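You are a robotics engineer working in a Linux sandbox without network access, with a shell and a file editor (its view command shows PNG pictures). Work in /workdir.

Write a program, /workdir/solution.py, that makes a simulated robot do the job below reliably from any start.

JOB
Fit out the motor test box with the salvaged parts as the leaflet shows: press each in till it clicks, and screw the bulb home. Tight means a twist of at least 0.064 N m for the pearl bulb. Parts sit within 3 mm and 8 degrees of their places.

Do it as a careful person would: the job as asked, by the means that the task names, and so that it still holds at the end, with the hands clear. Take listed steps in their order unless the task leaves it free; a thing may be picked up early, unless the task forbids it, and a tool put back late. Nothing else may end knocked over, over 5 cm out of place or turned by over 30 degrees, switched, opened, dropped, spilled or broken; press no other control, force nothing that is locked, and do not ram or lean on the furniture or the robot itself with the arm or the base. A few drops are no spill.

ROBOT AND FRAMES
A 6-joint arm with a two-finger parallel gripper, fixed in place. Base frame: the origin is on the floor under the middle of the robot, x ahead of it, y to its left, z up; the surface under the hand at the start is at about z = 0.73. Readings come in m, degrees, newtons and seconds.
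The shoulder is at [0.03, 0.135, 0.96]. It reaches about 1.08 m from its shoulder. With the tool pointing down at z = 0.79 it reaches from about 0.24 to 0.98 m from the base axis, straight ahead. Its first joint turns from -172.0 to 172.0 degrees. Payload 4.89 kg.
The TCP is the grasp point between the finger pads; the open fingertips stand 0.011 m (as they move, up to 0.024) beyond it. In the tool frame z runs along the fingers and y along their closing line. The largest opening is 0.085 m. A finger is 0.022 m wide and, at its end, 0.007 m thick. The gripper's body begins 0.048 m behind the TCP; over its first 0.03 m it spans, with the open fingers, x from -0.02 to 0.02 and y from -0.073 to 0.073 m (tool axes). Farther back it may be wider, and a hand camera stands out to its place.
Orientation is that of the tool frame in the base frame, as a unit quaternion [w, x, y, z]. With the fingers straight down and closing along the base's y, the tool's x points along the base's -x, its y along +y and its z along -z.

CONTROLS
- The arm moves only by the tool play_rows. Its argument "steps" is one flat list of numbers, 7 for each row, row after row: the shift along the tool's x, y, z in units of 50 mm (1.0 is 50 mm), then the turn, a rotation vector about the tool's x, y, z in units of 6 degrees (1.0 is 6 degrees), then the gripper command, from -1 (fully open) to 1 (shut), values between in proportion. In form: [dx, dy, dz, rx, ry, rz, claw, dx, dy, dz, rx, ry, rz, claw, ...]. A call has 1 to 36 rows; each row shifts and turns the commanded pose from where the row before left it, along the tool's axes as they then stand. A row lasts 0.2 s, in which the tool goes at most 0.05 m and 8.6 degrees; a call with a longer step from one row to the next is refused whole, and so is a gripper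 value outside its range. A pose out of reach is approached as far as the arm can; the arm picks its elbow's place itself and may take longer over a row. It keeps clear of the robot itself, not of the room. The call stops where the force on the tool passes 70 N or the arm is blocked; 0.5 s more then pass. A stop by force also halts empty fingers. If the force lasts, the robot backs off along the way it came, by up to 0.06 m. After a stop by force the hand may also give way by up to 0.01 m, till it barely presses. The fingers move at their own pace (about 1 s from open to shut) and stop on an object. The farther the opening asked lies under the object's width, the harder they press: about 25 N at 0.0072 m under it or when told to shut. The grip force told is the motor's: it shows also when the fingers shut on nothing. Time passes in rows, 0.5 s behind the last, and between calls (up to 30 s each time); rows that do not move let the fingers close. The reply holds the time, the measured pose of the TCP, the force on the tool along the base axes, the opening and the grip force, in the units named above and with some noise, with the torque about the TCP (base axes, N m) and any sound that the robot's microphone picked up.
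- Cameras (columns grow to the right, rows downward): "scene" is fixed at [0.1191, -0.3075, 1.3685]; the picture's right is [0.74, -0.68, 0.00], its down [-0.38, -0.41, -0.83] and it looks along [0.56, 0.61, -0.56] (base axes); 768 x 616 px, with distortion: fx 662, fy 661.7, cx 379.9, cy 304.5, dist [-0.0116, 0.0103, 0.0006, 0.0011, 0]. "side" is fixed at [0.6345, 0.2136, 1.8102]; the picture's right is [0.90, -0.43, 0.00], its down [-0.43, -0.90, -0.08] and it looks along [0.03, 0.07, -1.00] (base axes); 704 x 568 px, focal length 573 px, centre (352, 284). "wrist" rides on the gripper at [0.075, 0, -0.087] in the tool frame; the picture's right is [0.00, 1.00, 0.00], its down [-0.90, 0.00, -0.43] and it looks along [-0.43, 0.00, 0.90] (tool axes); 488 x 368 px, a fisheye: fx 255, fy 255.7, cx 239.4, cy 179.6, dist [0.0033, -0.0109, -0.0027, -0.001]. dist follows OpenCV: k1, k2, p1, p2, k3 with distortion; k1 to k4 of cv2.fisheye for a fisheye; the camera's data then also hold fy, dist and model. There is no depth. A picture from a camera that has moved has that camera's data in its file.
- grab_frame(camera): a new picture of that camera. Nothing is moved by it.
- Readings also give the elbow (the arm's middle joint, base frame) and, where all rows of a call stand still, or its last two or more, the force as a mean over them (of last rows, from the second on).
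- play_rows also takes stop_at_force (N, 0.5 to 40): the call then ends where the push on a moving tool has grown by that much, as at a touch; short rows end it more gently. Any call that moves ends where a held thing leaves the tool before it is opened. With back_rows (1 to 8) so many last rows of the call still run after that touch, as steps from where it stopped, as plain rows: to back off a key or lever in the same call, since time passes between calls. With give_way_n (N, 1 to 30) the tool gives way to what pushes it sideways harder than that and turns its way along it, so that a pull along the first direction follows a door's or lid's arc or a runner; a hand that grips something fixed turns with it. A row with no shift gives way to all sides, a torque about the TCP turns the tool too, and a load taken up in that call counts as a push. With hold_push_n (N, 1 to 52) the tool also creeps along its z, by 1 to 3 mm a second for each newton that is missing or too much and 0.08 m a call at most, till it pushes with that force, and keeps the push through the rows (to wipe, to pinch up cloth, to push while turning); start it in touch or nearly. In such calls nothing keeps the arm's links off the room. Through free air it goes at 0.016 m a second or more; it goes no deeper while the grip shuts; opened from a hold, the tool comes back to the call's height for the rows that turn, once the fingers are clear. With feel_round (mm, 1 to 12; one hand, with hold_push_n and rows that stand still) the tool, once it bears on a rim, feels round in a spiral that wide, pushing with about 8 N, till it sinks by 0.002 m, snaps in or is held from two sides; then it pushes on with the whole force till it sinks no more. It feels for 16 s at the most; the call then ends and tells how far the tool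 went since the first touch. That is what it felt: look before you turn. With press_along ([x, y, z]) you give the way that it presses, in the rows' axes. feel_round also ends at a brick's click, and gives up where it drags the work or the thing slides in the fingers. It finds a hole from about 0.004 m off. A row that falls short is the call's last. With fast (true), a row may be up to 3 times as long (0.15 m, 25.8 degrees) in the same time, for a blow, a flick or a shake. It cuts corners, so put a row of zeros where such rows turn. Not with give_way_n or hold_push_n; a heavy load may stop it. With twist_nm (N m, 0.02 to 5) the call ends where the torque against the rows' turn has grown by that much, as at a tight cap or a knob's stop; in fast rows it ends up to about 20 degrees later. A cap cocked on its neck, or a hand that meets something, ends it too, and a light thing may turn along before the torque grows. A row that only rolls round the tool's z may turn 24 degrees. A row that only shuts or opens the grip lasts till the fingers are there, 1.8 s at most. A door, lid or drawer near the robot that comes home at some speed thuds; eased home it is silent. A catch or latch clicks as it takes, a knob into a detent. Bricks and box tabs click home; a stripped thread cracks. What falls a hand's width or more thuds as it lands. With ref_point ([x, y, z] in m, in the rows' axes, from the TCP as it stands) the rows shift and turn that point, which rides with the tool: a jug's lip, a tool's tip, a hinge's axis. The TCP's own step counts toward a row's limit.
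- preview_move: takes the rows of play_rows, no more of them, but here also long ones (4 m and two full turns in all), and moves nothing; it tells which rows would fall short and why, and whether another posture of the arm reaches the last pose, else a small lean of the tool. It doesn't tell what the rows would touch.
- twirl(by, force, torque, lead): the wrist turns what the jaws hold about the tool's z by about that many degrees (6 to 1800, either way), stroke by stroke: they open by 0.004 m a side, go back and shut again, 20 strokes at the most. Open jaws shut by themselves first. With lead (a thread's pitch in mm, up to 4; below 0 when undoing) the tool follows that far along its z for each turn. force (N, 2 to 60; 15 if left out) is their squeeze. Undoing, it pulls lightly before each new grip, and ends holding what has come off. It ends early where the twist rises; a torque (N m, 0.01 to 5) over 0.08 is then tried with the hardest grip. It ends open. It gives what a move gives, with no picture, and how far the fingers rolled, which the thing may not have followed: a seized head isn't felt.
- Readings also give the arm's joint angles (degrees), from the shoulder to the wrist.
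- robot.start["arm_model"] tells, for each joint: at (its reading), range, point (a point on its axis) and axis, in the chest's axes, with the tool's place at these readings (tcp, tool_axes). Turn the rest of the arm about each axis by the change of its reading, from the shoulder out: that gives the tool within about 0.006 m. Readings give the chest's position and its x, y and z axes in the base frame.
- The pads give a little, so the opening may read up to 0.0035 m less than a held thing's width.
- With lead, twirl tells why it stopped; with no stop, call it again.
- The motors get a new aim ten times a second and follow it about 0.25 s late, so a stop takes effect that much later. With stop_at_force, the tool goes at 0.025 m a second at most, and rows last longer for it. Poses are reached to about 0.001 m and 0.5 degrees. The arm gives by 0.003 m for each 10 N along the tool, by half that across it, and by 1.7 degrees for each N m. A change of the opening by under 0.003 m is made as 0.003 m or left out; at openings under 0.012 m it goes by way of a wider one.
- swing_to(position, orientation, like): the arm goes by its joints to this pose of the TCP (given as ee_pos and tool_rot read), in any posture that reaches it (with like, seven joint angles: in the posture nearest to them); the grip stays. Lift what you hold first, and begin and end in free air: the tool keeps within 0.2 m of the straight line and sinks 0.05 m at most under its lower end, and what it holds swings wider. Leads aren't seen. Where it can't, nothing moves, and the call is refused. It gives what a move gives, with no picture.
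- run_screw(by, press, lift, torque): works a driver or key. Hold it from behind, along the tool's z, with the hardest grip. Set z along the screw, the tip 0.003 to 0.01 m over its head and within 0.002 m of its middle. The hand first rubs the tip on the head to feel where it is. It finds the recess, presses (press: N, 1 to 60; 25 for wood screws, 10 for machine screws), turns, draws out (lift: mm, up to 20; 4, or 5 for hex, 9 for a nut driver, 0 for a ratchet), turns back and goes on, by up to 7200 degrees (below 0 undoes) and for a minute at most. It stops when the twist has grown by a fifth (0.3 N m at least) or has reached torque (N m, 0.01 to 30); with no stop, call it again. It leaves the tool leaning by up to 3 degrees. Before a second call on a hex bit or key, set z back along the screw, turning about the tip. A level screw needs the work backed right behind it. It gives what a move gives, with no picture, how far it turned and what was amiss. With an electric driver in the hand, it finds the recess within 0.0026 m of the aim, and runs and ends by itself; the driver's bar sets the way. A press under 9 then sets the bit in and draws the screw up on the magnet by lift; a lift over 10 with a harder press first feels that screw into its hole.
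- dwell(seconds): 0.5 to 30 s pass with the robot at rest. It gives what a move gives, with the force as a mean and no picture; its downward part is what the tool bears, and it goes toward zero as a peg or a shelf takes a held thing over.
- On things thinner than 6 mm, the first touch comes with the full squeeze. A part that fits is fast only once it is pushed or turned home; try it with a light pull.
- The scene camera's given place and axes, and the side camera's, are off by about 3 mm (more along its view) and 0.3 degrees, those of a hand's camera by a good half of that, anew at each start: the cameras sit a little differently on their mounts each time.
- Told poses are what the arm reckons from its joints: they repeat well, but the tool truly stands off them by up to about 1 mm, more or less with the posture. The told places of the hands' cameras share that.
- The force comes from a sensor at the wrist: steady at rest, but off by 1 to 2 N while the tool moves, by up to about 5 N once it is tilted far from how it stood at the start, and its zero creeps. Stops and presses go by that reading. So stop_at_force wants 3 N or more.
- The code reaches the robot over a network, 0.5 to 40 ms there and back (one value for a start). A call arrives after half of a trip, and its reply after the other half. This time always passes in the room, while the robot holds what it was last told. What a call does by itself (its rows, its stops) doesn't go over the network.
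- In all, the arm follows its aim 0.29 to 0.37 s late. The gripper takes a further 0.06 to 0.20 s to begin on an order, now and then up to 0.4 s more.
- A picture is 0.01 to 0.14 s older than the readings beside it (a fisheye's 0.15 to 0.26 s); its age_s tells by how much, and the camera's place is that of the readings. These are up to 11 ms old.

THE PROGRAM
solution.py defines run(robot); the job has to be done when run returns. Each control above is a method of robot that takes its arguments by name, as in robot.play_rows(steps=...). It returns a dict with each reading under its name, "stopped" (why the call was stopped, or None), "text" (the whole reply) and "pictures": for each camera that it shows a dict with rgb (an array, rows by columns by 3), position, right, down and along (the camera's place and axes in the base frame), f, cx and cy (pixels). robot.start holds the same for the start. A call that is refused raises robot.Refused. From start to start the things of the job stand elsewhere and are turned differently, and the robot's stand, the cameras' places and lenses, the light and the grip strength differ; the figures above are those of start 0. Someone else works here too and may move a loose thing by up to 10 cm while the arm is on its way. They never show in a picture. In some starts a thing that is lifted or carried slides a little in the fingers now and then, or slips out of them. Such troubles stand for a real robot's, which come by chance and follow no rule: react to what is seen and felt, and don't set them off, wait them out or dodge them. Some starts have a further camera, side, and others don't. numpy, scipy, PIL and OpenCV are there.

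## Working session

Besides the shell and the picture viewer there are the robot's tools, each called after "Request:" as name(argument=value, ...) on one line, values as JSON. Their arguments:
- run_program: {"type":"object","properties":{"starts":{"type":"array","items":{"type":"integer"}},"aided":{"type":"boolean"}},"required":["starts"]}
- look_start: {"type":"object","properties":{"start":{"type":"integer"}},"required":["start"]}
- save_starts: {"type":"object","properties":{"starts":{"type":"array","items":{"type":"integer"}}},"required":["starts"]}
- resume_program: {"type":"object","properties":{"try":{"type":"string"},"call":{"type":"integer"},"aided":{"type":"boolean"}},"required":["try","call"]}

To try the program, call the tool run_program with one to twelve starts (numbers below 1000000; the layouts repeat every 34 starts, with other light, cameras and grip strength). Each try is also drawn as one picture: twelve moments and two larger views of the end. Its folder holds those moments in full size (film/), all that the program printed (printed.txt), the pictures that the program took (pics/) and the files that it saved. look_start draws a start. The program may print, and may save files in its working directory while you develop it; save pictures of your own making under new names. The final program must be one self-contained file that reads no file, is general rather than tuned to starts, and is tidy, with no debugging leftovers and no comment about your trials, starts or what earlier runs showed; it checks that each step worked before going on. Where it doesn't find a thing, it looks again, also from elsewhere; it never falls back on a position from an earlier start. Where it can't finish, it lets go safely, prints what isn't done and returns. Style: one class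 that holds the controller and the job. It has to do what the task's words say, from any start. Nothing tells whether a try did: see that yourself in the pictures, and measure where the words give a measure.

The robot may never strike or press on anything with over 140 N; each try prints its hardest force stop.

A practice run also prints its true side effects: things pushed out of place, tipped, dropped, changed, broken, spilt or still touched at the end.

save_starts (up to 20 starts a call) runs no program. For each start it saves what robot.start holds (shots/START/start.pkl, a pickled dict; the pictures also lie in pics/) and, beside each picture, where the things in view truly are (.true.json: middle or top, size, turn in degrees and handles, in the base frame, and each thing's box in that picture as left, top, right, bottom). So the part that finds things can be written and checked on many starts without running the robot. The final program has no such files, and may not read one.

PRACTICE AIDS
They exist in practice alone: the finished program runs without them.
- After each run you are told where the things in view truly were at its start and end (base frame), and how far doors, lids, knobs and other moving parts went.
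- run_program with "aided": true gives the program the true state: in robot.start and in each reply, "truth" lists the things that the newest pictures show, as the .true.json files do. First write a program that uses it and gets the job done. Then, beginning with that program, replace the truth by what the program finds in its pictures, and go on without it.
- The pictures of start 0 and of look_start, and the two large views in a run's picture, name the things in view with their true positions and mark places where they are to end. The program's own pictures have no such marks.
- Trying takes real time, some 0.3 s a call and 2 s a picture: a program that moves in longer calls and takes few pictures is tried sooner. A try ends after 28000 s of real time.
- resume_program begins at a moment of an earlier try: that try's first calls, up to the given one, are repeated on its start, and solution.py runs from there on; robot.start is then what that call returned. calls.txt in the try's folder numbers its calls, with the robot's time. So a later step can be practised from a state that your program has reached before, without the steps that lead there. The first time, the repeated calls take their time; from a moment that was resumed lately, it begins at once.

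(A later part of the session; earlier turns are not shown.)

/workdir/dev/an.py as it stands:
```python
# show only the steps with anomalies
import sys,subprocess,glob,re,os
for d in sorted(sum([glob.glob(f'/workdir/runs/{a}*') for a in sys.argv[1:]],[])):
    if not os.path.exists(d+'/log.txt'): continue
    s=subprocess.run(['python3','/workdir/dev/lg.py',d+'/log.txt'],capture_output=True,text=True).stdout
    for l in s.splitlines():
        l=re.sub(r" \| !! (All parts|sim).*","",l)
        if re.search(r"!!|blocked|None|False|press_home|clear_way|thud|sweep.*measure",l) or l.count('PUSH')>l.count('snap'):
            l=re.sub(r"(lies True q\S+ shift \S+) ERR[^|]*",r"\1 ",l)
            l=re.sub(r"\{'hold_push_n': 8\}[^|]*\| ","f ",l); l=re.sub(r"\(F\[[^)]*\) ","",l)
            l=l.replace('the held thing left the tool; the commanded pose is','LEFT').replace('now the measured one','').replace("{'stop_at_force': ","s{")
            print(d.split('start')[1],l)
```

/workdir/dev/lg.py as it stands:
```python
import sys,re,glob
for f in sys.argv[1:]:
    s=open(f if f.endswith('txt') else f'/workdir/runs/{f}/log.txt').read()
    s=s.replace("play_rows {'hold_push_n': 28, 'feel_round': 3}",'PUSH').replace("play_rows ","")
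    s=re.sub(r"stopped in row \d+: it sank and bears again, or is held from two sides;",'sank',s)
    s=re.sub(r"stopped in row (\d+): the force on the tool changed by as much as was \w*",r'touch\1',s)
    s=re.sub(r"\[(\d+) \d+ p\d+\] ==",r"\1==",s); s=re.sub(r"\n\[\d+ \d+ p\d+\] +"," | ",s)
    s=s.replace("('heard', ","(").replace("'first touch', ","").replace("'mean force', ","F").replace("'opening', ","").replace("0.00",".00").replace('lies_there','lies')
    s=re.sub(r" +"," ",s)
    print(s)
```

Request:
run_program(starts=[41,16,31,14,2,9,27,25,26,33,11,13], aided=true)

```text
start 41: the program ran to its end; ended at 1064 s after 518 calls; force stops 0; side effects: none; picture: runs/031_start41/film.png
truly, at the start (base frame, m): porcelain fuse middle [0.597, 0.089, 0.752], turned 90.0 degrees; porcelain fuse middle [0.469, 0.282, 0.752], turned 80.0 degrees; porcelain fuse middle [0.682, 0.019, 0.752], turned 96.0 degrees; black relay middle [0.649, 0.475, 0.756], turned -106.0 degrees; blue relay middle [0.81, 0.004, 0.742], turned 84.0 degrees; grey capacitor middle [0.61, 0.591, 0.776], turned 0.0 degrees; yellow capacitor middle [0.663, 0.079, 0.77], turned 7.0 degrees; green pilot light middle [0.56, 0.52, 0.754], turned -95.0 degrees; red jumper link middle [0.755, 0.597, 0.748], turned 162.0 degrees; red jumper link middle [0.559, -0.001, 0.76], turned -72.0 degrees; pearl bulb middle [0.7, 0.485, 0.778], turned -90.0 degrees; motor test box middle [0.62, 0.27, 0.773], turned -90.0 degrees; fittings board middle [0.61, 0.27, 0.745], turned -90.0 degrees; leaflet middle [0.874, 0.265, 0.863], turned -91.0 degrees
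truly, at the end (base frame, m): porcelain fuse middle [0.616, 0.336, 0.799], turned 90.0 degrees; porcelain fuse middle [0.616, 0.28, 0.8], turned 90.0 degrees; porcelain fuse middle [0.616, 0.392, 0.8], turned -90.0 degrees; black relay middle [0.616, 0.215, 0.799], turned -91.0 degrees; blue relay middle [0.616, 0.148, 0.798], turned -90.0 degrees; grey capacitor middle [0.683, 0.29, 0.813], turned -91.0 degrees; yellow capacitor middle [0.683, 0.215, 0.807], turned -91.0 degrees; green pilot light middle [0.683, 0.148, 0.802], turned 90.0 degrees; red jumper link middle [0.553, 0.364, 0.797], turned 90.0 degrees; red jumper link middle [0.553, 0.182, 0.797], turned -90.0 degrees; pearl bulb middle [0.683, 0.375, 0.82], turned -90.0 degrees; motor test box middle [0.621, 0.27, 0.773], turned -90.0 degrees; fittings board middle [0.61, 0.27, 0.745], turned -90.0 degrees; leaflet middle [0.874, 0.265, 0.863], turned -91.0 degrees
fuse: it has turned between the fingers
black relay: it slipped out of the fingers
All parts are home and the bulb is tight.
sim 1064 real 1146 cpu 103 mem 310

start 16: the program ran to its end; ended at 752 s after 373 calls; force stops 0; side effects: none; picture: runs/031_start16/film.png
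truly, at the start (base frame, m): porcelain fuse middle [0.563, -0.217, 0.752], turned 98.0 degrees; porcelain fuse middle [0.568, 0.264, 0.755], turned -26.0 degrees; porcelain fuse middle [0.787, -0.349, 0.752], turned -128.0 degrees; black relay middle [0.61, 0.185, 0.764], turned -90.0 degrees; blue relay middle [0.644, -0.364, 0.749], turned -22.0 degrees; grey capacitor middle [0.759, 0.306, 0.764], turned -50.0 degrees; yellow capacitor middle [0.668, -0.245, 0.77], turned 77.0 degrees; green pilot light middle [0.482, 0.26, 0.765], turned -5.0 degrees; red jumper link middle [0.685, 0.358, 0.736], turned -26.0 degrees; red jumper link middle [0.523, -0.3, 0.76], turned 145.0 degrees; pearl bulb middle [0.7, 0.185, 0.778], turned -90.0 degrees; motor test box middle [0.62, -0.03, 0.773], turned -90.0 degrees; fittings board middle [0.61, -0.03, 0.745], turned -90.0 degrees
truly, at the end (base frame, m): porcelain fuse middle [0.615, 0.036, 0.8], turned 90.0 degrees; porcelain fuse middle [0.616, -0.02, 0.799], turned 90.0 degrees; porcelain fuse middle [0.615, 0.092, 0.799], turned -90.0 degrees; black relay middle [0.615, -0.085, 0.799], turned -90.0 degrees; blue relay middle [0.616, -0.152, 0.798], turned -90.0 degrees; grey capacitor middle [0.683, -0.01, 0.813], turned 90.0 degrees; yellow capacitor middle [0.683, -0.085, 0.807], turned 90.0 degrees; green pilot light middle [0.683, -0.152, 0.802], turned -90.0 degrees; red jumper link middle [0.552, 0.064, 0.797], turned -90.0 degrees; red jumper link middle [0.553, -0.118, 0.797], turned 90.0 degrees; pearl bulb middle [0.682, 0.075, 0.82], turned -90.0 degrees; motor test box middle [0.62, -0.03, 0.773], turned -90.0 degrees; fittings board middle [0.61, -0.03, 0.745], turned -90.0 degrees; leaflet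 middle [0.871, -0.013, 0.863], turned -91.0 degrees
All parts are home and the bulb is tight.
sim 752 real 892 cpu 71 mem 324

start 31: the program ran to its end; ended at 749 s after 358 calls; force stops 0; side effects: none; picture: runs/031_start31/film.png
truly, at the start (base frame, m): porcelain fuse middle [0.61, -0.044, 0.764], turned -89.0 degrees; porcelain fuse middle [0.469, 0.544, 0.752], turned 7.0 degrees; porcelain fuse middle [0.619, -0.076, 0.755], turned 90.0 degrees; black relay middle [0.579, 0.365, 0.762], turned -164.0 degrees; blue relay middle [0.74, -0.189, 0.741], turned 101.0 degrees; grey capacitor middle [0.646, 0.543, 0.747], turned 14.0 degrees; yellow capacitor middle [0.7, -0.045, 0.772], turned 0.0 degrees; green pilot light middle [0.406, 0.352, 0.742], turned 148.0 degrees; red jumper link middle [0.801, 0.452, 0.736], turned -97.0 degrees; red jumper link middle [0.488, 0.267, 0.76], turned -66.0 degrees; pearl bulb middle [0.645, 0.368, 0.778], turned -172.0 degrees; motor test box middle [0.62, 0.17, 0.773], turned -90.0 degrees; fittings board middle [0.61, 0.17, 0.745], turned -90.0 degrees; leaflet middle [0.875, 0.198, 0.863], turned -89.0 degrees
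truly, at the end (base frame, m): porcelain fuse middle [0.615, 0.236, 0.799], turned -90.0 degrees; porcelain fuse middle [0.615, 0.292, 0.799], turned -90.0 degrees; porcelain fuse middle [0.615, 0.18, 0.799], turned -90.0 degrees; black relay middle [0.615, 0.115, 0.799], turned -90.0 degrees; blue relay middle [0.615, 0.048, 0.798], turned -90.0 degrees; grey capacitor middle [0.682, 0.19, 0.813], turned -91.0 degrees; yellow capacitor middle [0.682, 0.115, 0.807], turned -90.0 degrees; green pilot light middle [0.682, 0.048, 0.802], turned -90.0 degrees; red jumper link middle [0.552, 0.264, 0.797], turned -90.0 degrees; red jumper link middle [0.552, 0.082, 0.797], turned -90.0 degrees; pearl bulb middle [0.682, 0.275, 0.82], turned -172.0 degrees; motor test box middle [0.62, 0.17, 0.773], turned -90.0 degrees; fittings board middle [0.61, 0.17, 0.745], turned -90.0 degrees; leaflet middle [0.875, 0.198, 0.863], turned -89.0 degrees
All parts are home and the bulb is tight.
sim 749 real 845 cpu 63 mem 318

start 14: the program ran to its end; ended at 1363 s after 586 calls; force stops 0; side effects: none; picture: runs/031_start14/film.png
truly, at the start (base frame, m): porcelain fuse middle [0.821, 0.217, 0.743], turned 0.0 degrees; porcelain fuse middle [0.499, 0.615, 0.75], turned -64.0 degrees; porcelain fuse middle [0.649, 0.092, 0.764], turned -126.0 degrees; black relay middle [0.607, 0.569, 0.756], turned 174.0 degrees; blue relay middle [0.712, -0.062, 0.742], turned 99.0 degrees; grey capacitor middle [0.772, 0.707, 0.764], turned 178.0 degrees; yellow capacitor middle [0.71, 0.165, 0.759], turned -85.0 degrees; green pilot light middle [0.539, 0.503, 0.765], turned 6.0 degrees; red jumper link middle [0.708, 0.647, 0.76], turned -114.0 degrees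; red jumper link middle [0.505, 0.102, 0.748], turned -123.0 degrees; pearl bulb middle [0.787, 0.595, 0.778], turned -58.0 degrees; motor test box middle [0.67, 0.37, 0.773], turned -90.0 degrees; fittings board middle [0.66, 0.37, 0.745], turned -90.0 degrees
truly, at the end (base frame, m): porcelain fuse middle [0.665, 0.492, 0.8], turned 90.0 degrees; porcelain fuse middle [0.666, 0.38, 0.799], turned -90.0 degrees; porcelain fuse middle [0.665, 0.436, 0.799], turned 90.0 degrees; black relay middle [0.665, 0.315, 0.799], turned -91.0 degrees; blue relay middle [0.666, 0.248, 0.798], turned -90.0 degrees; grey capacitor middle [0.732, 0.39, 0.813], turned -90.0 degrees; yellow capacitor middle [0.732, 0.315, 0.807], turned -89.0 degrees; green pilot light middle [0.549, 0.473, 0.754], turned 10.0 degrees; red jumper link middle [0.602, 0.464, 0.797], turned 90.0 degrees; red jumper link middle [0.602, 0.282, 0.797], turned 90.0 degrees; pearl bulb middle [0.732, 0.475, 0.82], turned 24.0 degrees; motor test box middle [0.67, 0.37, 0.773], turned -90.0 degrees; fittings board middle [0.66, 0.37, 0.745], turned -90.0 degrees; leaflet middle [0.93, 0.37, 0.863], turned -90.0 degrees
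pilot light: the fingers did not get hold of it
pilot light: the fingers cannot get at it
pilot light: the fingers cannot get at it
pilot light: the fingers cannot get at it
pilot light: the fingers cannot get at it
pilot light: the fingers cannot get at it
Not done: pilot light
sim 1363 real 1384 cpu 251 mem 311

start 2: the program ran to its end; ended at 1501 s after 529 calls; force stops 0; side effects: none; picture: runs/031_start2/film.png
truly, at the start (base frame, m): porcelain fuse middle [0.649, -0.18, 0.752], turned 127.0 degrees; porcelain fuse middle [0.457, 0.159, 0.75], turned -173.0 degrees; porcelain fuse middle [0.572, -0.263, 0.75], turned -89.0 degrees; black relay middle [0.651, 0.272, 0.756], turned -86.0 degrees; blue relay middle [0.769, -0.265, 0.749], turned -9.0 degrees; grey capacitor middle [0.769, 0.392, 0.764], turned 131.0 degrees; yellow capacitor middle [0.752, -0.135, 0.77], turned 55.0 degrees; green pilot light middle [0.485, 0.28, 0.765], turned 57.0 degrees; red jumper link middle [0.805, 0.369, 0.736], turned -109.0 degrees; red jumper link middle [0.436, -0.127, 0.748], turned 24.0 degrees; pearl bulb middle [0.7, 0.285, 0.778], turned -90.0 degrees; motor test box middle [0.62, 0.07, 0.773], turned -90.0 degrees; fittings board middle [0.61, 0.07, 0.745], turned -90.0 degrees; leaflet middle [0.88, 0.07, 0.863], turned -90.0 degrees
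truly, at the end (base frame, m): porcelain fuse middle [0.399, -0.29, 0.74], turned 9.0 degrees; porcelain fuse middle [0.457, 0.159, 0.75], turned -173.0 degrees; porcelain fuse middle [0.475, 0.47, 0.74], turned 179.0 degrees; black relay middle [0.651, 0.272, 0.756], turned -86.0 degrees; blue relay middle [0.769, -0.265, 0.749], turned -9.0 degrees; grey capacitor middle [0.769, 0.392, 0.764], turned 131.0 degrees; yellow capacitor middle [0.752, -0.135, 0.77], turned 55.0 degrees; green pilot light middle [0.485, 0.28, 0.765], turned 57.0 degrees; red jumper link middle [0.805, 0.369, 0.736], turned -109.0 degrees; red jumper link middle [0.436, -0.127, 0.748], turned 24.0 degrees; pearl bulb middle [0.7, 0.285, 0.778], turned -90.0 degrees; fittings board middle [0.61, 0.07, 0.745], turned -90.0 degrees; motor test box middle [0.62, 0.07, 0.773], turned -90.0 degrees
 1856, in w
    r=orig(self,*a,**k)
  File "solution.py", line 1749, in clear_way
    self.lay_down(move.target.pose)
    ~~~~~~~~~~~~~^^^^^^^^^^^^^^^^^^
  File "solution.py", line 1592, in lay_down
    self.let_go()
    ~~~~~~~~~~~^^
  File "solution.py", line 1586, in let_go
    self.slide(above(self.aim, HOVER))
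    ~~~~~~~~~~^^^^^^^^^^^^^^^^^^^^^^^^
  File "solution.py", line 1306, in slide
    return self.play([*straight(self.aim, goal, shift), goal], **options)
           ~~~~~~~~~^^^^^^^^^^^^^^^^^^^^^^^^^^^^^^^^^^^^^^^^^^^^^^^^^^^^^
  File "solution.py", line 1296, in play
    stopped = self.read(self.robot.play_rows(steps=steps, **options))["stopped"]
                        ~~~~~~~~~~~~~~~~~~~~^^^^^^^^^^^^^^^^^^^^^^^^
  File "solution.py", line 1826, in call
    if s.t>_CAP[0]: raise SystemError("time cap")
                    ^^^^^^^^^^^^^^^^^^^^^^^^^^^^^
SystemError: time cap

sim 1501 real 1599 cpu 588 mem 238

start 9: the program ran to its end; ended at 863 s after 425 calls; force stops 0; side effects: none; picture: runs/031_start9/film.png
truly, at the start (base frame, m): porcelain fuse middle [0.662, 0.214, 0.755], turned -159.0 degrees; porcelain fuse middle [0.445, 0.681, 0.743], turned -155.0 degrees; porcelain fuse middle [0.57, 0.057, 0.752], turned 9.0 degrees; black relay middle [0.61, 0.635, 0.764], turned -90.0 degrees; blue relay middle [0.718, 0.059, 0.742], turned -92.0 degrees; grey capacitor middle [0.6, 0.756, 0.764], turned 122.0 degrees; yellow capacitor middle [0.75, 0.212, 0.77], turned 72.0 degrees; green pilot light middle [0.467, 0.561, 0.765], turned -90.0 degrees; red jumper link middle [0.771, 0.7, 0.746], turned -114.0 degrees; red jumper link middle [0.417, 0.225, 0.736], turned -52.0 degrees; pearl bulb middle [0.7, 0.635, 0.778], turned -90.0 degrees; motor test box middle [0.62, 0.42, 0.773], turned -90.0 degrees; fittings board middle [0.61, 0.42, 0.745], turned -90.0 degrees
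truly, at the end (base frame, m): porcelain fuse middle [0.615, 0.486, 0.8], turned 90.0 degrees; porcelain fuse middle [0.616, 0.43, 0.799], turned -90.0 degrees; porcelain fuse middle [0.615, 0.542, 0.799], turned 90.0 degrees; black relay middle [0.616, 0.365, 0.799], turned -90.0 degrees; blue relay middle [0.615, 0.298, 0.798], turned -90.0 degrees; grey capacitor middle [0.683, 0.44, 0.813], turned 89.0 degrees; yellow capacitor middle [0.682, 0.365, 0.807], turned -90.0 degrees; green pilot light middle [0.683, 0.299, 0.802], turned 90.0 degrees; red jumper link middle [0.553, 0.332, 0.797], turned -90.0 degrees; red jumper link middle [0.553, 0.514, 0.797], turned 90.0 degrees; pearl bulb middle [0.683, 0.525, 0.82], turned -90.0 degrees; motor test box middle [0.621, 0.42, 0.773], turned -90.0 degrees; fittings board middle [0.61, 0.42, 0.745], turned -90.0 degrees; leaflet middle [0.882, 0.404, 0.863], turned -90.0 degrees
All parts are home and the bulb is tight.
sim 862 real 942 cpu 73 mem 309

start 27: the program ran to its end; ended at 783 s after 365 calls; force stops 0; side effects: none; picture: runs/031_start27/film.png
truly, at the start (base frame, m): porcelain fuse middle [0.823, 0.072, 0.743], turned 179.0 degrees; porcelain fuse middle [0.464, 0.295, 0.74], turned -38.0 degrees; porcelain fuse middle [0.664, -0.132, 0.752], turned 83.0 degrees; black relay middle [0.7, 0.302, 0.756], turned 103.0 degrees; blue relay middle [0.708, -0.178, 0.761], turned -89.0 degrees; grey capacitor middle [0.588, 0.524, 0.747], turned 155.0 degrees; yellow capacitor middle [0.75, -0.095, 0.772], turned 0.0 degrees; green pilot light middle [0.479, 0.373, 0.753], turned 125.0 degrees; red jumper link middle [0.812, 0.441, 0.748], turned -79.0 degrees; red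 jumper link middle [0.6, -0.26, 0.736], turned -64.0 degrees; pearl bulb middle [0.75, 0.335, 0.778], turned -90.0 degrees; motor test box middle [0.67, 0.12, 0.773], turned -90.0 degrees; fittings board middle [0.66, 0.12, 0.745], turned -90.0 degrees; leaflet middle [0.935, 0.01, 0.863], turned -90.0 degrees
truly, at the end (base frame, m): porcelain fuse middle [0.666, 0.242, 0.8], turned 90.0 degrees; porcelain fuse middle [0.666, 0.13, 0.8], turned 90.0 degrees; porcelain fuse middle [0.665, 0.186, 0.8], turned -90.0 degrees; black relay middle [0.666, 0.065, 0.799], turned -90.0 degrees; blue relay middle [0.666, -0.002, 0.798], turned -90.0 degrees; grey capacitor middle [0.733, 0.14, 0.813], turned 89.0 degrees; yellow capacitor middle [0.733, 0.065, 0.807], turned -90.0 degrees; green pilot light middle [0.733, -0.002, 0.802], turned 90.0 degrees; red jumper link middle [0.603, 0.214, 0.797], turned -90.0 degrees; red jumper link middle [0.603, 0.032, 0.797], turned 90.0 degrees; pearl bulb middle [0.733, 0.225, 0.82], turned -90.0 degrees; motor test box middle [0.671, 0.12, 0.773], turned -90.0 degrees; fittings board middle [0.66, 0.12, 0.745], turned -90.0 degrees; leaflet middle [0.935, 0.01, 0.863], turned -90.0 degrees
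All parts are home and the bulb is tight.
sim 783 real 895 cpu 65 mem 312

start 25: the program ran to its end; ended at 924 s after 440 calls; force stops 0; side effects: none; picture: runs/031_start25/film.png
truly, at the start (base frame, m): porcelain fuse middle [0.677, 0.473, 0.743], turned -111.0 degrees; porcelain fuse middle [0.116, 0.532, 0.74], turned -116.0 degrees; porcelain fuse middle [0.722, 0.296, 0.752], turned -143.0 degrees; black relay middle [0.544, 0.616, 0.754], turned 47.0 degrees; blue relay middle [0.627, 0.271, 0.761], turned -154.0 degrees; grey capacitor middle [0.33, 0.824, 0.764], turned 73.0 degrees; yellow capacitor middle [0.599, 0.38, 0.755], turned -44.0 degrees; green pilot light middle [0.26, 0.505, 0.765], turned 160.0 degrees; red jumper link middle [0.267, 0.616, 0.76], turned -39.0 degrees; red jumper link middle [0.552, 0.235, 0.76], turned 46.0 degrees; pearl bulb middle [0.394, 0.713, 0.778], turned -81.0 degrees; motor test box middle [0.46, 0.488, 0.773], turned -45.0 degrees
truly, at the end (base frame, m): porcelain fuse middle [0.449, 0.492, 0.8], turned -45.0 degrees; porcelain fuse middle [0.37, 0.571, 0.799], turned 135.0 degrees; porcelain fuse middle [0.41, 0.531, 0.799], turned -45.0 degrees; black relay middle [0.495, 0.446, 0.799], turned -45.0 degrees; blue relay middle [0.543, 0.398, 0.798], turned -45.0 degrees; grey capacitor middle [0.49, 0.546, 0.813], turned -44.0 degrees; yellow capacitor middle [0.543, 0.493, 0.807], turned -47.0 degrees; green pilot light middle [0.59, 0.446, 0.802], turned -45.0 degrees; red jumper link middle [0.345, 0.506, 0.797], turned -45.0 degrees; red jumper link middle [0.474, 0.378, 0.797], turned -45.0 degrees; pearl bulb middle [0.429, 0.606, 0.82], turned -37.0 degrees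; motor test box middle [0.46, 0.488, 0.773], turned -45.0 degrees; fittings board middle [0.453, 0.481, 0.745], turned -45.0 degrees; leaflet middle [0.644, 0.672, 0.863], turned -45.0 degrees
All parts are home and the bulb is tight.
sim 924 real 1034 cpu 103 mem 439

start 26: the program ran to its end; ended at 1028 s after 504 calls; force stops 0; side effects: none; picture: runs/031_start26/film.png
truly, at the start (base frame, m): porcelain fuse middle [0.61, 0.055, 0.764], turned -90.0 degrees; porcelain fuse middle [0.411, 0.57, 0.74], turned -70.0 degrees; porcelain fuse middle [0.766, -0.061, 0.743], turned -27.0 degrees; black relay middle [0.557, 0.479, 0.756], turned -94.0 degrees; blue relay middle [0.654, -0.064, 0.749], turned 178.0 degrees; grey capacitor middle [0.745, 0.541, 0.776], turned 102.0 degrees; yellow capacitor middle [0.779, 0.272, 0.755], turned -91.0 degrees; green pilot light middle [0.399, 0.24, 0.742], turned 110.0 degrees; red jumper link middle [0.575, 0.627, 0.736], turned 4.0 degrees; red jumper link middle [0.521, -0.027, 0.76], turned 19.0 degrees; pearl bulb middle [0.659, 0.475, 0.778], turned -1.0 degrees
truly, at the end (base frame, m): porcelain fuse middle [0.616, 0.336, 0.799], turned -90.0 degrees; porcelain fuse middle [0.615, 0.392, 0.8], turned -90.0 degrees; porcelain fuse middle [0.616, 0.28, 0.799], turned 90.0 degrees; black relay middle [0.616, 0.215, 0.799], turned -90.0 degrees; blue relay middle [0.616, 0.148, 0.798], turned -90.0 degrees; grey capacitor middle [0.683, 0.29, 0.813], turned 91.0 degrees; yellow capacitor middle [0.683, 0.215, 0.807], turned -90.0 degrees; green pilot light middle [0.683, 0.149, 0.802], turned 90.0 degrees; red jumper link middle [0.553, 0.364, 0.797], turned -90.0 degrees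; red jumper link middle [0.553, 0.182, 0.797], turned -90.0 degrees; pearl bulb middle [0.683, 0.375, 0.82], turned -2.0 degrees; motor test box middle [0.621, 0.27, 0.773], turned -90.0 degrees; fittings board middle [0.61, 0.27, 0.745], turned -90.0 degrees; leaflet middle [0.88, 0.27, 0.863], turned -90.0 degrees
black relay: it did not go into its socket
black relay: the fingers did not get hold of it
All parts are home and the bulb is tight.
sim 1028 real 1143 cpu 81 mem 306

start 33: the program ran to its end; ended at 966 s after 482 calls; force stops 0; side effects: none; picture: runs/031_start33/film.png
truly, at the start (base frame, m): porcelain fuse middle [0.558, -0.229, 0.752], turned -68.0 degrees; porcelain fuse middle [0.488, 0.192, 0.755], turned 4.0 degrees; porcelain fuse middle [0.804, -0.337, 0.752], turned -94.0 degrees; black relay middle [0.61, 0.185, 0.764], turned -90.0 degrees; blue relay middle [0.653, -0.306, 0.761], turned -141.0 degrees; grey capacitor middle [0.808, 0.223, 0.747], turned 50.0 degrees; yellow capacitor middle [0.774, -0.2, 0.753], turned 91.0 degrees; green pilot light middle [0.488, 0.115, 0.765], turned 176.0 degrees; red jumper link middle [0.575, 0.241, 0.76], turned -135.0 degrees; red jumper link middle [0.473, -0.028, 0.76], turned 100.0 degrees; pearl bulb middle [0.7, 0.185, 0.778], turned -90.0 degrees
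truly, at the end (base frame, m): porcelain fuse middle [0.616, 0.036, 0.8], turned 90.0 degrees; porcelain fuse middle [0.616, -0.02, 0.799], turned -90.0 degrees; porcelain fuse middle [0.616, 0.092, 0.799], turned 90.0 degrees; black relay middle [0.616, -0.085, 0.799], turned -90.0 degrees; blue relay middle [0.616, -0.152, 0.798], turned -90.0 degrees; grey capacitor middle [0.683, -0.01, 0.813], turned 91.0 degrees; yellow capacitor middle [0.683, -0.085, 0.807], turned 91.0 degrees; green pilot light middle [0.683, -0.152, 0.802], turned 90.0 degrees; red jumper link middle [0.553, -0.118, 0.797], turned 90.0 degrees; red jumper link middle [0.552, 0.064, 0.797], turned 90.0 degrees; pearl bulb middle [0.682, 0.075, 0.82], turned -89.0 degrees; motor test box middle [0.621, -0.03, 0.773], turned -90.0 degrees; fittings board middle [0.61, -0.03, 0.745], turned -90.0 degrees; leaflet middle [0.88, -0.03, 0.863], turned -90.0 degrees
fuse: it slipped out of the fingers
grey capacitor: the fingers met something
grey capacitor: the fingers met something
All parts are home and the bulb is tight.
sim 966 real 1065 cpu 89 mem 316

start 11: the program ran to its end; ended at 898 s after 423 calls; force stops 1, the hardest at 70 N; side effects: none; picture: runs/031_start11/film.png
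truly, at the start (base frame, m): porcelain fuse middle [0.61, 0.155, 0.764], turned -90.0 degrees; porcelain fuse middle [0.541, 0.622, 0.752], turned 85.0 degrees; porcelain fuse middle [0.804, 0.079, 0.752], turned 79.0 degrees; black relay middle [0.61, 0.586, 0.764], turned 124.0 degrees; blue relay middle [0.669, 0.06, 0.762], turned -18.0 degrees; grey capacitor middle [0.761, 0.619, 0.757], turned -87.0 degrees; yellow capacitor middle [0.738, 0.15, 0.77], turned -15.0 degrees; green pilot light middle [0.355, 0.334, 0.742], turned -85.0 degrees; red jumper link middle [0.61, 0.625, 0.748], turned 18.0 degrees; red jumper link middle [0.485, 0.412, 0.76], turned 32.0 degrees; pearl bulb middle [0.7, 0.585, 0.778], turned -90.0 degrees
truly, at the end (base frame, m): porcelain fuse middle [0.616, 0.436, 0.799], turned -90.0 degrees; porcelain fuse middle [0.616, 0.38, 0.799], turned -90.0 degrees; porcelain fuse middle [0.615, 0.492, 0.8], turned 90.0 degrees; black relay middle [0.616, 0.315, 0.799], turned -90.0 degrees; blue relay middle [0.616, 0.248, 0.798], turned -90.0 degrees; grey capacitor middle [0.683, 0.39, 0.813], turned -89.0 degrees; yellow capacitor middle [0.683, 0.315, 0.807], turned 91.0 degrees; green pilot light middle [0.683, 0.249, 0.802], turned -90.0 degrees; red jumper link middle [0.553, 0.282, 0.797], turned 90.0 degrees; red jumper link middle [0.553, 0.464, 0.797], turned -90.0 degrees; pearl bulb middle [0.683, 0.475, 0.82], turned -90.0 degrees; motor test box middle [0.621, 0.37, 0.773], turned -90.0 degrees; fittings board middle [0.61, 0.37, 0.745], turned -90.0 degrees; leaflet middle [0.888, 0.424, 0.863], turned -90.0 degrees
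All parts are home and the bulb is tight.
sim 898 real 983 cpu 87 mem 321

start 13: the program ran to its end; ended at 976 s after 486 calls; force stops 0; side effects: none; picture: runs/031_start13/film.png
truly, at the start (base frame, m): porcelain fuse middle [0.739, 0.188, 0.752], turned -138.0 degrees; porcelain fuse middle [0.565, 0.581, 0.752], turned -27.0 degrees; porcelain fuse middle [0.828, 0.028, 0.74], turned -12.0 degrees; black relay middle [0.61, 0.585, 0.764], turned -90.0 degrees; blue relay middle [0.616, 0.11, 0.761], turned 98.0 degrees; grey capacitor middle [0.72, 0.706, 0.764], turned 155.0 degrees; yellow capacitor middle [0.75, 0.34, 0.77], turned 50.0 degrees; green pilot light middle [0.492, 0.453, 0.765], turned 151.0 degrees; red jumper link middle [0.579, 0.681, 0.76], turned 59.0 degrees; red jumper link middle [0.405, 0.312, 0.736], turned -141.0 degrees; pearl bulb middle [0.7, 0.585, 0.778], turned -90.0 degrees
truly, at the end (base frame, m): porcelain fuse middle [0.615, 0.492, 0.799], turned -90.0 degrees; porcelain fuse middle [0.615, 0.436, 0.799], turned -90.0 degrees; porcelain fuse middle [0.616, 0.38, 0.799], turned 90.0 degrees; black relay middle [0.615, 0.315, 0.799], turned -90.0 degrees; blue relay middle [0.615, 0.248, 0.798], turned -90.0 degrees; grey capacitor middle [0.682, 0.39, 0.813], turned -90.0 degrees; yellow capacitor middle [0.682, 0.315, 0.807], turned -90.0 degrees; green pilot light middle [0.682, 0.248, 0.802], turned 90.0 degrees; red jumper link middle [0.552, 0.282, 0.797], turned -90.0 degrees; red jumper link middle [0.552, 0.464, 0.797], turned 90.0 degrees; pearl bulb middle [0.682, 0.475, 0.82], turned -90.0 degrees; motor test box middle [0.62, 0.37, 0.773], turned -90.0 degrees; fittings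 board middle [0.61, 0.37, 0.745], turned -90.0 degrees; leaflet middle [0.88, 0.37, 0.863], turned -90.0 degrees
fuse: it slipped out of the fingers
yellow capacitor: it slipped out of the fingers
All parts are home and the bulb is tight.
sim 976 real 1093 cpu 96 mem 308
```

```bash
cd /workdir; python3 dev/lg.py 031_start2 | cut -c1-420 | head -16
```

```text
[8 15 p4] box True [4. 0.9 0.1] -0.18 | sweep | box True [0. 0.1 0. ] 0.15 | missing after survey []
26== jumper link | measure 3 views q0.65 lead 60 at [-184.4 -197.1 0. ] ERR [ 0.4 0. -0.2] tilt 0/0 yaw 1 | clear_way | measure 3 views q0.65 lead 59 at [-184.4 -197.1 0.3] ERR [ 0.4 0. -0.4] tilt 0/0 yaw 1 | measure 3 views q0.61 lead 100 at [ -48.1 -333. 0.7] ERR [ 0.1 -0. -1.1] tilt 0/0 yaw 1 | pick -> table worth -1.35 width 36 lean 30,68 | lies True q0.53 shift 0.2 ERR [ 0.1 -0. -1.1] tilt 0/0 yaw 1 | {'stop_at_
55== jumper link | measure 3 views q0.62 lead 47 at [-184.2 -197. 0.3] ERR [ 0.2 -0. -0.5] tilt 0/0 yaw 1 | clear_way | measure 3 views q0.57 lead 44 at [-183.2 -195.1 0.8] ERR [-0.1 -0.7 -0.9] tilt 5/0 yaw 1 | measure 3 views q0.63 lead 100 at [ 16.1 -234.6 25.5] ERR [ 0.8 0.6 -0.8] tilt 98/98 yaw -2 | pick -> table worth -1.35 width 44 lean 1,0 | lies True q0.59 shift 0.4 ERR [ 0.8 0.6 -0.8] tilt 98/98 yaw -2 | {'s
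84== jumper link | measure 3 views q0.65 lead 77 at [-184.3 -197.2 0.3] ERR [ 0.3 0.1 -0.5] tilt 0/0 yaw 1 | clear_way | measure 3 views q0.64 lead 58 at [-184.2 -197.2 0.3] ERR [ 0.2 0.1 -0.5] tilt 0/0 yaw 1 | measure 3 views q0.61 lead 100 at [-200.7 -356.2 13.9] ERR [ 0.7 0.1 -1. ] tilt 99/98 yaw -1 | pick -> table worth -1.35 width 44 lean 1,0 | lies True q0.56 shift 0.3 ERR [ 0.7 0.1 -1. ] tilt 99/98 yaw -1 | {'
113== jumper link | measure 3 views q0.64 lead 52 at [-184.2 -197.3 0.1] ERR [ 0.2 0.2 -0.3] tilt 0/0 yaw 1 | clear_way | measure 3 views q0.65 lead 62 at [-184. -197.1 0.1] ERR [ 0. 0. -0.3] tilt 0/0 yaw 1 | measure 3 views q0.62 lead 100 at [-201. -356.6 14. ] ERR [-0.1 0.7 -1.1] tilt 99/98 yaw 2 | pick -> table worth -1.35 width 44 lean 1,0 | lies True q0.64 shift 0.3 ERR [-0.1 0.7 -1.1] tilt 99/98 yaw 2 | {'stop_
143== jumper link | measure 3 views q0.64 lead 59 at [-184.2 -197. 0. ] ERR [ 0.2 -0. -0.1] tilt 0/0 yaw 1 | clear_way | measure 3 views q0.63 lead 49 at [-184.1 -197.1 0.1] ERR [ 0.1 0. -0.2] tilt 0/0 yaw 1 | measure 3 views q0.68 lead 100 at [-200.6 -356.4 13.7] ERR [ 0.6 0.3 -0.9] tilt 98/98 yaw -1 | pick -> table worth -1.35 width 44 lean 29,30 | lies True q0.57 shift 0.5 ERR [ 0.6 0.3 -0.9] tilt 98/98 yaw -1 | {
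173== jumper link | measure 3 views q0.59 lead 65 at [-184.2 -197. 0.3] ERR [ 0.2 -0.1 -0.5] tilt 0/0 yaw 0 | clear_way | measure 3 views q0.61 lead 63 at [-184. -196.9 0.4] ERR [ 0. -0.2 -0.5] tilt 0/0 yaw 1 | measure 3 views q0.65 lead 100 at [-200.2 -357.4 14. ] ERR [ 0.2 0.1 -1.1] tilt 99/98 yaw -3 | pick -> table worth -1.35 width 44 lean 31,31 | lies True q0.63 shift 0.2 ERR [ 0.2 0.1 -1.1] tilt 99/98 yaw -3 | 
203== jumper link | measure 3 views q0.59 lead 56 at [-184.1 -196.9 0.2] ERR [ 0.1 -0.1 -0.4] tilt 0/0 yaw 1 | clear_way | measure 3 views q0.62 lead 49 at [-184.6 -197.1 0.8] ERR [ 0.6 0.1 -0.9] tilt 0/0 yaw 1 | measure 3 views q0.68 lead 100 at [-201.1 -356.7 13.7] ERR [ 0. -0.3 -0.9] tilt 98/98 yaw -2 | pick -> table worth -1.35 width 44 lean 37,37 | lies True q0.51 shift 0.3 ERR [ 0. -0.3 -0.9] tilt 98/98 yaw -2 
233== jumper link | measure 3 views q0.58 lead 66 at [-184.3 -197. 0.5] ERR [ 0.4 -0.1 -0.6] tilt 0/0 yaw 0 | clear_way | measure 3 views q0.59 lead 60 at [-184.4 -197.4 0.2] ERR [ 0.4 0.3 -0.3] tilt 0/0 yaw 1 | measure 3 views q0.71 lead 100 at [-201.5 -356.1 13.8] ERR [ 0.4 -0. -1. ] tilt 98/98 yaw 2 | pick -> table worth -1.35 width 44 lean 38,38 | lies True q0.63 shift 0.3 ERR [ 0.4 -0. -1. ] tilt 98/98 yaw 2 | {
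263== jumper link | measure 3 views q0.63 lead 53 at [-183.9 -196.8 0.1] ERR [-0.1 -0.3 -0.2] tilt 0/0 yaw 1 | clear_way | measure 3 views q0.60 lead 50 at [-184. -196.9 0. ] ERR [ 0. -0.2 -0.2] tilt 0/0 yaw 1 | measure 3 views q0.67 lead 100 at [-201.5 -355.8 13.7] ERR [ 0.4 -0.2 -1. ] tilt 98/98 yaw -2 | pick -> table worth -1.35 width 36 lean 1,0 | lies True q0.59 shift 0.7 ERR [ 0.4 -0.2 -1. ] tilt 98/98 yaw -2 |
292== jumper link | measure 3 views q0.62 lead 48 at [-184.3 -197.2 0.1] ERR [ 0.3 0.1 -0.2] tilt 0/0 yaw 1 | clear_way | measure 3 views q0.57 lead 60 at [-184.2 -197.2 0.1] ERR [ 0.2 0.2 -0.3] tilt 0/0 yaw 2 | measure 3 views q0.65 lead 100 at [-200.4 -357. 14. ] ERR [ 0.3 -0.1 -1.2] tilt 98/98 yaw -2 | pick -> table worth -1.35 width 36 lean 1,0 | lies True q0.62 shift 0.3 ERR [ 0.3 -0.1 -1.2] tilt 98/98 yaw -2 | 
322== jumper link | measure 3 views q0.62 lead 48 at [-184.4 -197.2 0.5] ERR [ 0.4 0.1 -0.7] tilt 0/0 yaw 1 | clear_way | measure 3 views q0.54 lead 60 at [-184.1 -197.1 0.6] ERR [ 0.2 0. -0.7] tilt 0/0 yaw 2 | measure 3 views q0.62 lead 100 at [-200.6 -357.3 14.2] ERR [ 0.5 0.2 -1.2] tilt 99/98 yaw -2 | pick -> table worth -1.35 width 44 lean 54,53 | lies True q0.62 shift 0.4 ERR [ 0.5 0.2 -1.2] tilt 99/98 yaw -2 | 
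351== jumper link | measure 3 views q0.61 lead 58 at [-184.2 -196.9 0.1] ERR [ 0.2 -0.2 -0.3] tilt 0/0 yaw 0 | clear_way | measure 3 views q0.63 lead 56 at [-184.1 -197. 0.3] ERR [ 0.1 -0.1 -0.4] tilt 0/0 yaw 1 | measure 3 views q0.63 lead 100 at [-201.5 -355.7 14. ] ERR [ 0.5 -0.2 -1.1] tilt 98/98 yaw 1 | pick -> table worth -1.35 width 44 lean 44,45 | lies True q0.44 shift 0.2 ERR [ 0.5 -0.2 -1.1] tilt 98/98 yaw 1 
381== jumper link | measure 3 views q0.62 lead 51 at [-184.1 -197.4 0.5] ERR [ 0.1 0.3 -0.7] tilt 0/0 yaw 1 | clear_way | measure 3 views q0.62 lead 62 at [-184.1 -196.6 0.6] ERR [ 0.1 -0.5 -0.7] tilt 0/0 yaw 1 | measure 3 views q0.65 lead 100 at [-201. -356.9 13.8] ERR [-0. 0.7 -0.9] tilt 99/98 yaw -2 | pick -> table worth -1.35 width 44 lean 6,7 | lies True q0.67 shift 0.4 ERR [-0. 0.7 -0.9] tilt 99/98 yaw -2 | {'s
411== jumper link | measure 3 views q0.64 lead 64 at [-184.2 -197. 0.2] ERR [ 0.2 -0.1 -0.4] tilt 0/0 yaw 2 | clear_way | measure 3 views q0.65 lead 45 at [-184.1 -197.2 0.3] ERR [ 0.1 0.1 -0.4] tilt 0/0 yaw 1 | measure 3 views q0.64 lead 100 at [-200.5 -356.9 13.6] ERR [ 0.4 -0.1 -1. ] tilt 98/98 yaw -2 | pick -> table worth -1.35 width 41 lean 11,11 | lies True q0.59 shift 0.3 ERR [ 0.4 -0.1 -1. ] tilt 98/98 yaw -2
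440== jumper link | measure 3 views q0.58 lead 54 at [-184.2 -197.2 0.2] ERR [ 0.2 0.1 -0.4] tilt 0/0 yaw 1 | clear_way | measure 3 views q0.62 lead 60 at [-184. -196.9 0.1] ERR [ 0. -0.2 -0.2] tilt 0/0 yaw 1 | measure 3 views q0.65 lead 100 at [-199.9 -356.5 14.1] ERR [-0.1 0.4 -1.2] tilt 99/98 yaw -4 | pick -> table worth -1.35 width 41 lean 11,11 | lies True q0.61 shift 0.5 ERR [-0.1 0.4 -1.2] tilt 99/98 yaw -4 | 
```

```bash
cd /workdir && python3 dev/lg.py 031_start14 | grep "== pilot" | cut -c1-420; grep -B6 -A4 "70 N\|blocked\|limit" runs/031_start11/log.txt | cut -c1-250 | head -30
```

```text
202== pilot light | measure 6 views None | missing after survey ['pilot light'] | sweep | missing after survey [] | measure 3 views q0.59 lead 42 at [-120.3 86.7 33.2] ERR [ 0.5 -0.5 -0.6] tilt 110/109 yaw 1 | pick -> table worth -1.47 width 24 lean 39,30 | lies True q0.60 shift 0.4 ERR [ 0.5 -0.5 -0.6] tilt 110/109 yaw 1 | !! pilot light: the fingers did not get hold of it
253== pilot light | measure 3 views q0.67 lead 15 at [-115.8 80.5 23.3] ERR [-0.8 -0.4 0. ] tilt 88/90 yaw 0 | clear_way | !! pilot light: the fingers cannot get at it
261== pilot light | measure 3 views q0.62 lead 15 at [-116.1 80.6 23.2] ERR [-0.5 -0.5 -0. ] tilt 88/90 yaw 1 | clear_way | !! pilot light: the fingers cannot get at it
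268== pilot light | measure 3 views q0.63 lead 15 at [-116.6 80.4 23.5] ERR [-0.2 -0.4 -0. ] tilt 89/90 yaw 0 | clear_way | measure 3 views q0.55 lead 29 at [117. 225. 12.4] ERR [ 0.2 -0.3 -0.2] tilt 0/0 yaw -21 | pick -> table worth -0.47 width 45 lean 37,40 | lies True q0.29 shift 0.7 ERR [ 0.2 -0.3 -0.2] tilt 0/0 yaw -21
291== pilot light | measure 3 views q0.62 lead 23 at [-116. 80.4 23.2] ERR [-0.5 -0.4 -0.1] tilt 88/90 yaw 1 | clear_way | !! pilot light: the fingers cannot get at it
299== pilot light | measure 3 views q0.65 lead 16 at [-116.6 80.7 23.5] ERR [-0.1 -0.6 -0.1] tilt 89/90 yaw 1 | clear_way | measure 3 views q0.61 lead 73 at [-188.6 28.6 10.9] ERR [ 0.8 0. -0.4] tilt 76/78 yaw 21 | measure 3 views q0.60 lead 8 at [101.3 336.9 0. ] ERR [ 0.9 -0.2 -0.1] tilt 0/0 yaw -6 | pick -> table worth -0.02 width 34 lean 45,45 | lies True q0.56 shift 0.5 ERR [ 0.9 -0.2 -0.1] tilt 0/0 yaw -6
327== pilot light | measure 3 views q0.64 lead 13 at [-116.8 80.7 23.5] ERR [ 0.1 -0.7 -0.1] tilt 89/90 yaw 1 | clear_way | measure 3 views q0.67 lead 23 at [-199.7 211.3 17.6] ERR [ 0.3 -0.2 -0.5] tilt 90/90 yaw 4 | pick -> table worth 0.02 width 34 lean 6,0 | lies True q0.62 shift 0.2 ERR [ 0.3 -0.2 -0.5] tilt 90/90 yaw 4 | {'stop_at_force': 4} touch12 (0.0339)
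351== pilot light | measure 3 views q0.64 lead 17 at [-116.4 80.9 23.2] ERR [-0.2 -0.8 0.2] tilt 89/90 yaw 0 | clear_way | measure 3 views q0.65 lead 100 at [-203.1 215.1 17.2] ERR [-0.4 0.2 -0.2] tilt 90/90 yaw -1 | pick -> table worth 0.02 width 68 lean 9,7 | lies True q0.59 shift 0.7 ERR [-0.4 0.2 -0.2] tilt 90/90 yaw -1 | {'stop_at_force': 4} touch12 (0.068)
374== pilot light | measure 3 views q0.65 lead 10 at [-116.2 80.7 23.2] ERR [-0.3 -0.7 0. ] tilt 88/90 yaw 0 | clear_way | !! pilot light: the fingers cannot get at it
381== pilot light | measure 3 views q0.65 lead 8 at [-115.9 80.5 23.5] ERR [-0.7 -0.5 0.1] tilt 89/90 yaw 0 | clear_way | !! pilot light: the fingers cannot get at it
388== pilot light | measure 3 views q0.62 lead 22 at [-116. 80.6 23.4] ERR [-0.5 -0.5 -0.1] tilt 88/90 yaw 0 | clear_way | measure 3 views q0.66 lead 20 at [-198.5 210.2 17.7] ERR [ 0.3 -0.3 -0.5] tilt 90/90 yaw 5 | pick -> table worth 0.02 width 34 lean 21,15 | lies True q0.60 shift 0.6 ERR [ 0.3 -0.3 -0.5] tilt 90/90 yaw 5 | {'stop_at_force': 4} touch12 (0.0336)
411== pilot light | measure 3 views q0.63 lead 23 at [-116.2 80.6 23.4] ERR [-0.3 -0.5 -0.1] tilt 88/90 yaw 0 | clear_way | measure 3 views q0.67 lead 26 at [-198.9 210.7 17.7] ERR [ 0.6 0.4 -0.5] tilt 90/90 yaw 4 | pick -> table worth 0.02 width 68 lean 7,0 | lies True q0.62 shift 0.4 ERR [ 0.6 0.4 -0.5] tilt 90/90 yaw 4 | {'stop_at_force': 4} touch12 (0.068)
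433== pilot light | measure 3 views q0.57 lead 24 at [-116.9 80.6 23.8] ERR [-0. -0.6 -0.2] tilt 89/90 yaw 1 | clear_way | measure 3 views q0.67 lead 22 at [-198.6 210.1 17.7] ERR [ 0.3 -0. -0.5] tilt 90/90 yaw 4 | pick -> table worth 0.02 width 34 lean 23,23 | lies True q0.66 shift 0.2 ERR [ 0.3 -0. -0.5] tilt 90/90 yaw 4 | {'stop_at_force': 4} touch12 (0.0339)
455== pilot light | measure 3 views q0.63 lead 21 at [-116.5 80.6 23.5] ERR [-0.2 -0.6 0.1] tilt 89/90 yaw 0 | clear_way | measure 3 views q0.64 lead 20 at [-198.7 210.9 17. ] ERR [ 0.2 -0.7 -0.2] tilt 90/90 yaw -2 | pick -> table worth -0.07 width 34 lean 17,15 | lies True q0.60 shift 0.6 ERR [ 0.2 -0.7 -0.2] tilt 90/90 yaw -2 | {'stop_at_force': 4} touch12 (0.0339)
[157 332 p46]   in hand q0.47 shift 1.7 ERR [-0.7 -1.9  0.6] tilt 1/3 yaw 0 
[159 336 p46] == fuse
[168 351 p50]   box True [ 0.5  0.  -0.2] 0.05
[174 362 p53]   measure 3 views q0.50 lead 100 at [-5.   9.8 53.2] ERR [-0.5  0.1 -0.4] tilt 0/0 yaw -0
[174 362 p53]   press_home
[177 374 p53]       play_rows {'stop_at_force': 4} stopped in row 12: the force on the tool changed by as much as was ask ('opening', 0.0)
[178 376 p53]       play_rows {'hold_push_n': 28} stopped in row 4: the force on the tool passed its limit at 70 N (the  ('heard', 'snap') ('mean force', [-2.97, -0.03, 9.57]) ('opening', 0.0)
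[181 379 p54]   lies_there True q0.31 shift 0.2 ERR [ 0.4 -0.  -1.1] tilt 0/0 yaw 0
[181 379 p54] == fuse
[187 389 p57]   measure 3 views q0.61 lead 100 at [ 163.7 -287.1   26.7] ERR [ 0.5  0.1 -1. ] tilt 103/103 yaw 0
[187 389 p57]   pick -> table worth -0.54 width 41 lean 13,13
```

```bash
cd /workdir
python3 dev/an.py 031_start41 031_start26 031_start11 031_start33 031_start25 031_start13 | grep -v "slipped\|missing after" | sed -e "s/{'hold_push_n': 28}/P28/g" -e "s/measure . views[^|]*|//" | cut -c1-1000
```

```text
11 159== fuse | box True [ 0.5 0. -0.2] 0.05 |  press_home | s{4} touch12 (0.0) | P28 stopped in row 4: the force on the tool passed its limit at 70 N (the ('snap') (0.0) | lies True q0.31 shift 0.2 
26 42== jumper link |  pick -> socket worth -0.60 width 32 lean 60,30 | lies True q0.46 shift 0.3 | in hand q0.53 shift 2.3 ERR [3.7 0.5 0.5] tilt 0/5 yaw 0 | f f f PUSH sank ([-.0037, 0.0, -.0086]) (0.0319) | in hand q0.51 shift 2.1 ERR [2.5 0.2 0.7] tilt 2/4 yaw -0 
26 72== jumper link | box True [ 0.2 0.2 -0.2] -0.04 |  press_home | s{4} touch11 (0.0) | P28 ('snap') (0.0) | lies True q0.59 shift 0.3 
26 220== black relay |  pick -> socket worth 0.13 width 29 lean 45,45 | lies True q0.60 shift 0.4 | in hand q0.44 shift 3.2 ERR [-5.1 1.1 -0.4] tilt 0/3 yaw 0 ERR [-1.9 1.2 -0.8] tilt 0/3 yaw 0 | f f f PUSH sank ([.0044, -.0016, -.0081]) (0.0289) | in hand q0.41 shift 0.7 ERR [-1.8 0.7 -0.3] tilt 2/5 yaw 0 | f f PUSH sank ([.0068, -.002, -.0072]) (0.0289) | in hand q0.36 shift 1.8 ERR [-2. 0.5 -0.2] tilt 5/8 yaw 4 | s{15} touch1 (0.0289) | s{5} touch2 (0.0289) | f f f {'hold_push_n': 28, 'feel_round': 5} sank ([.0045, -.0028, -.0074]) (0.0289) | in hand q0.41 shift 1.2 ERR [-0.8 1. 0.7] tilt 3/6 yaw 4 | !! black relay: it did not go into its socket | put_aside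 | s{4} touch12 (0.0289)
26 278== black relay | box True [ 0.5 0.3 -0.3] .00 |  pick -> socket worth -0.10 width 29 lean 53,38 | lies True q0.70 shift 0.2 | !! black relay: the fingers did not get hold of it
33 354== grey capacitor |  pick -> socket worth 0.33 width 34 lean 46,45 | lies True q0.55 shift 0.8 | !! grey capacitor: the fingers met something
33 366== grey capacitor |  pick -> socket worth 0.38 width 34 lean 45,45 | lies True q0.59 shift 0.7 | !! grey capacitor: the fingers met something
41 111== fuse |  pick -> socket worth -0.98 width 36 lean 68,30 | lies True q0.43 shift 0.1 | in hand q0.50 shift 2.4 ERR [ 0.7 -3.1 0. ] tilt 0/7 yaw -0 | f f f PUSH ([-.0017, -.0006, -.0096]) (0.0361) | in hand q0.33 shift 5.4 ERR [ 0.6 -9. 5.6] tilt 0/38 yaw -1 ERR [ 0.6 -7.1 0.5] tilt 0/38 yaw -1 | f P28 (0.0361) | !! fuse: it has turned between the fingers | put_aside | s{4} touch8 (0.0361)
```

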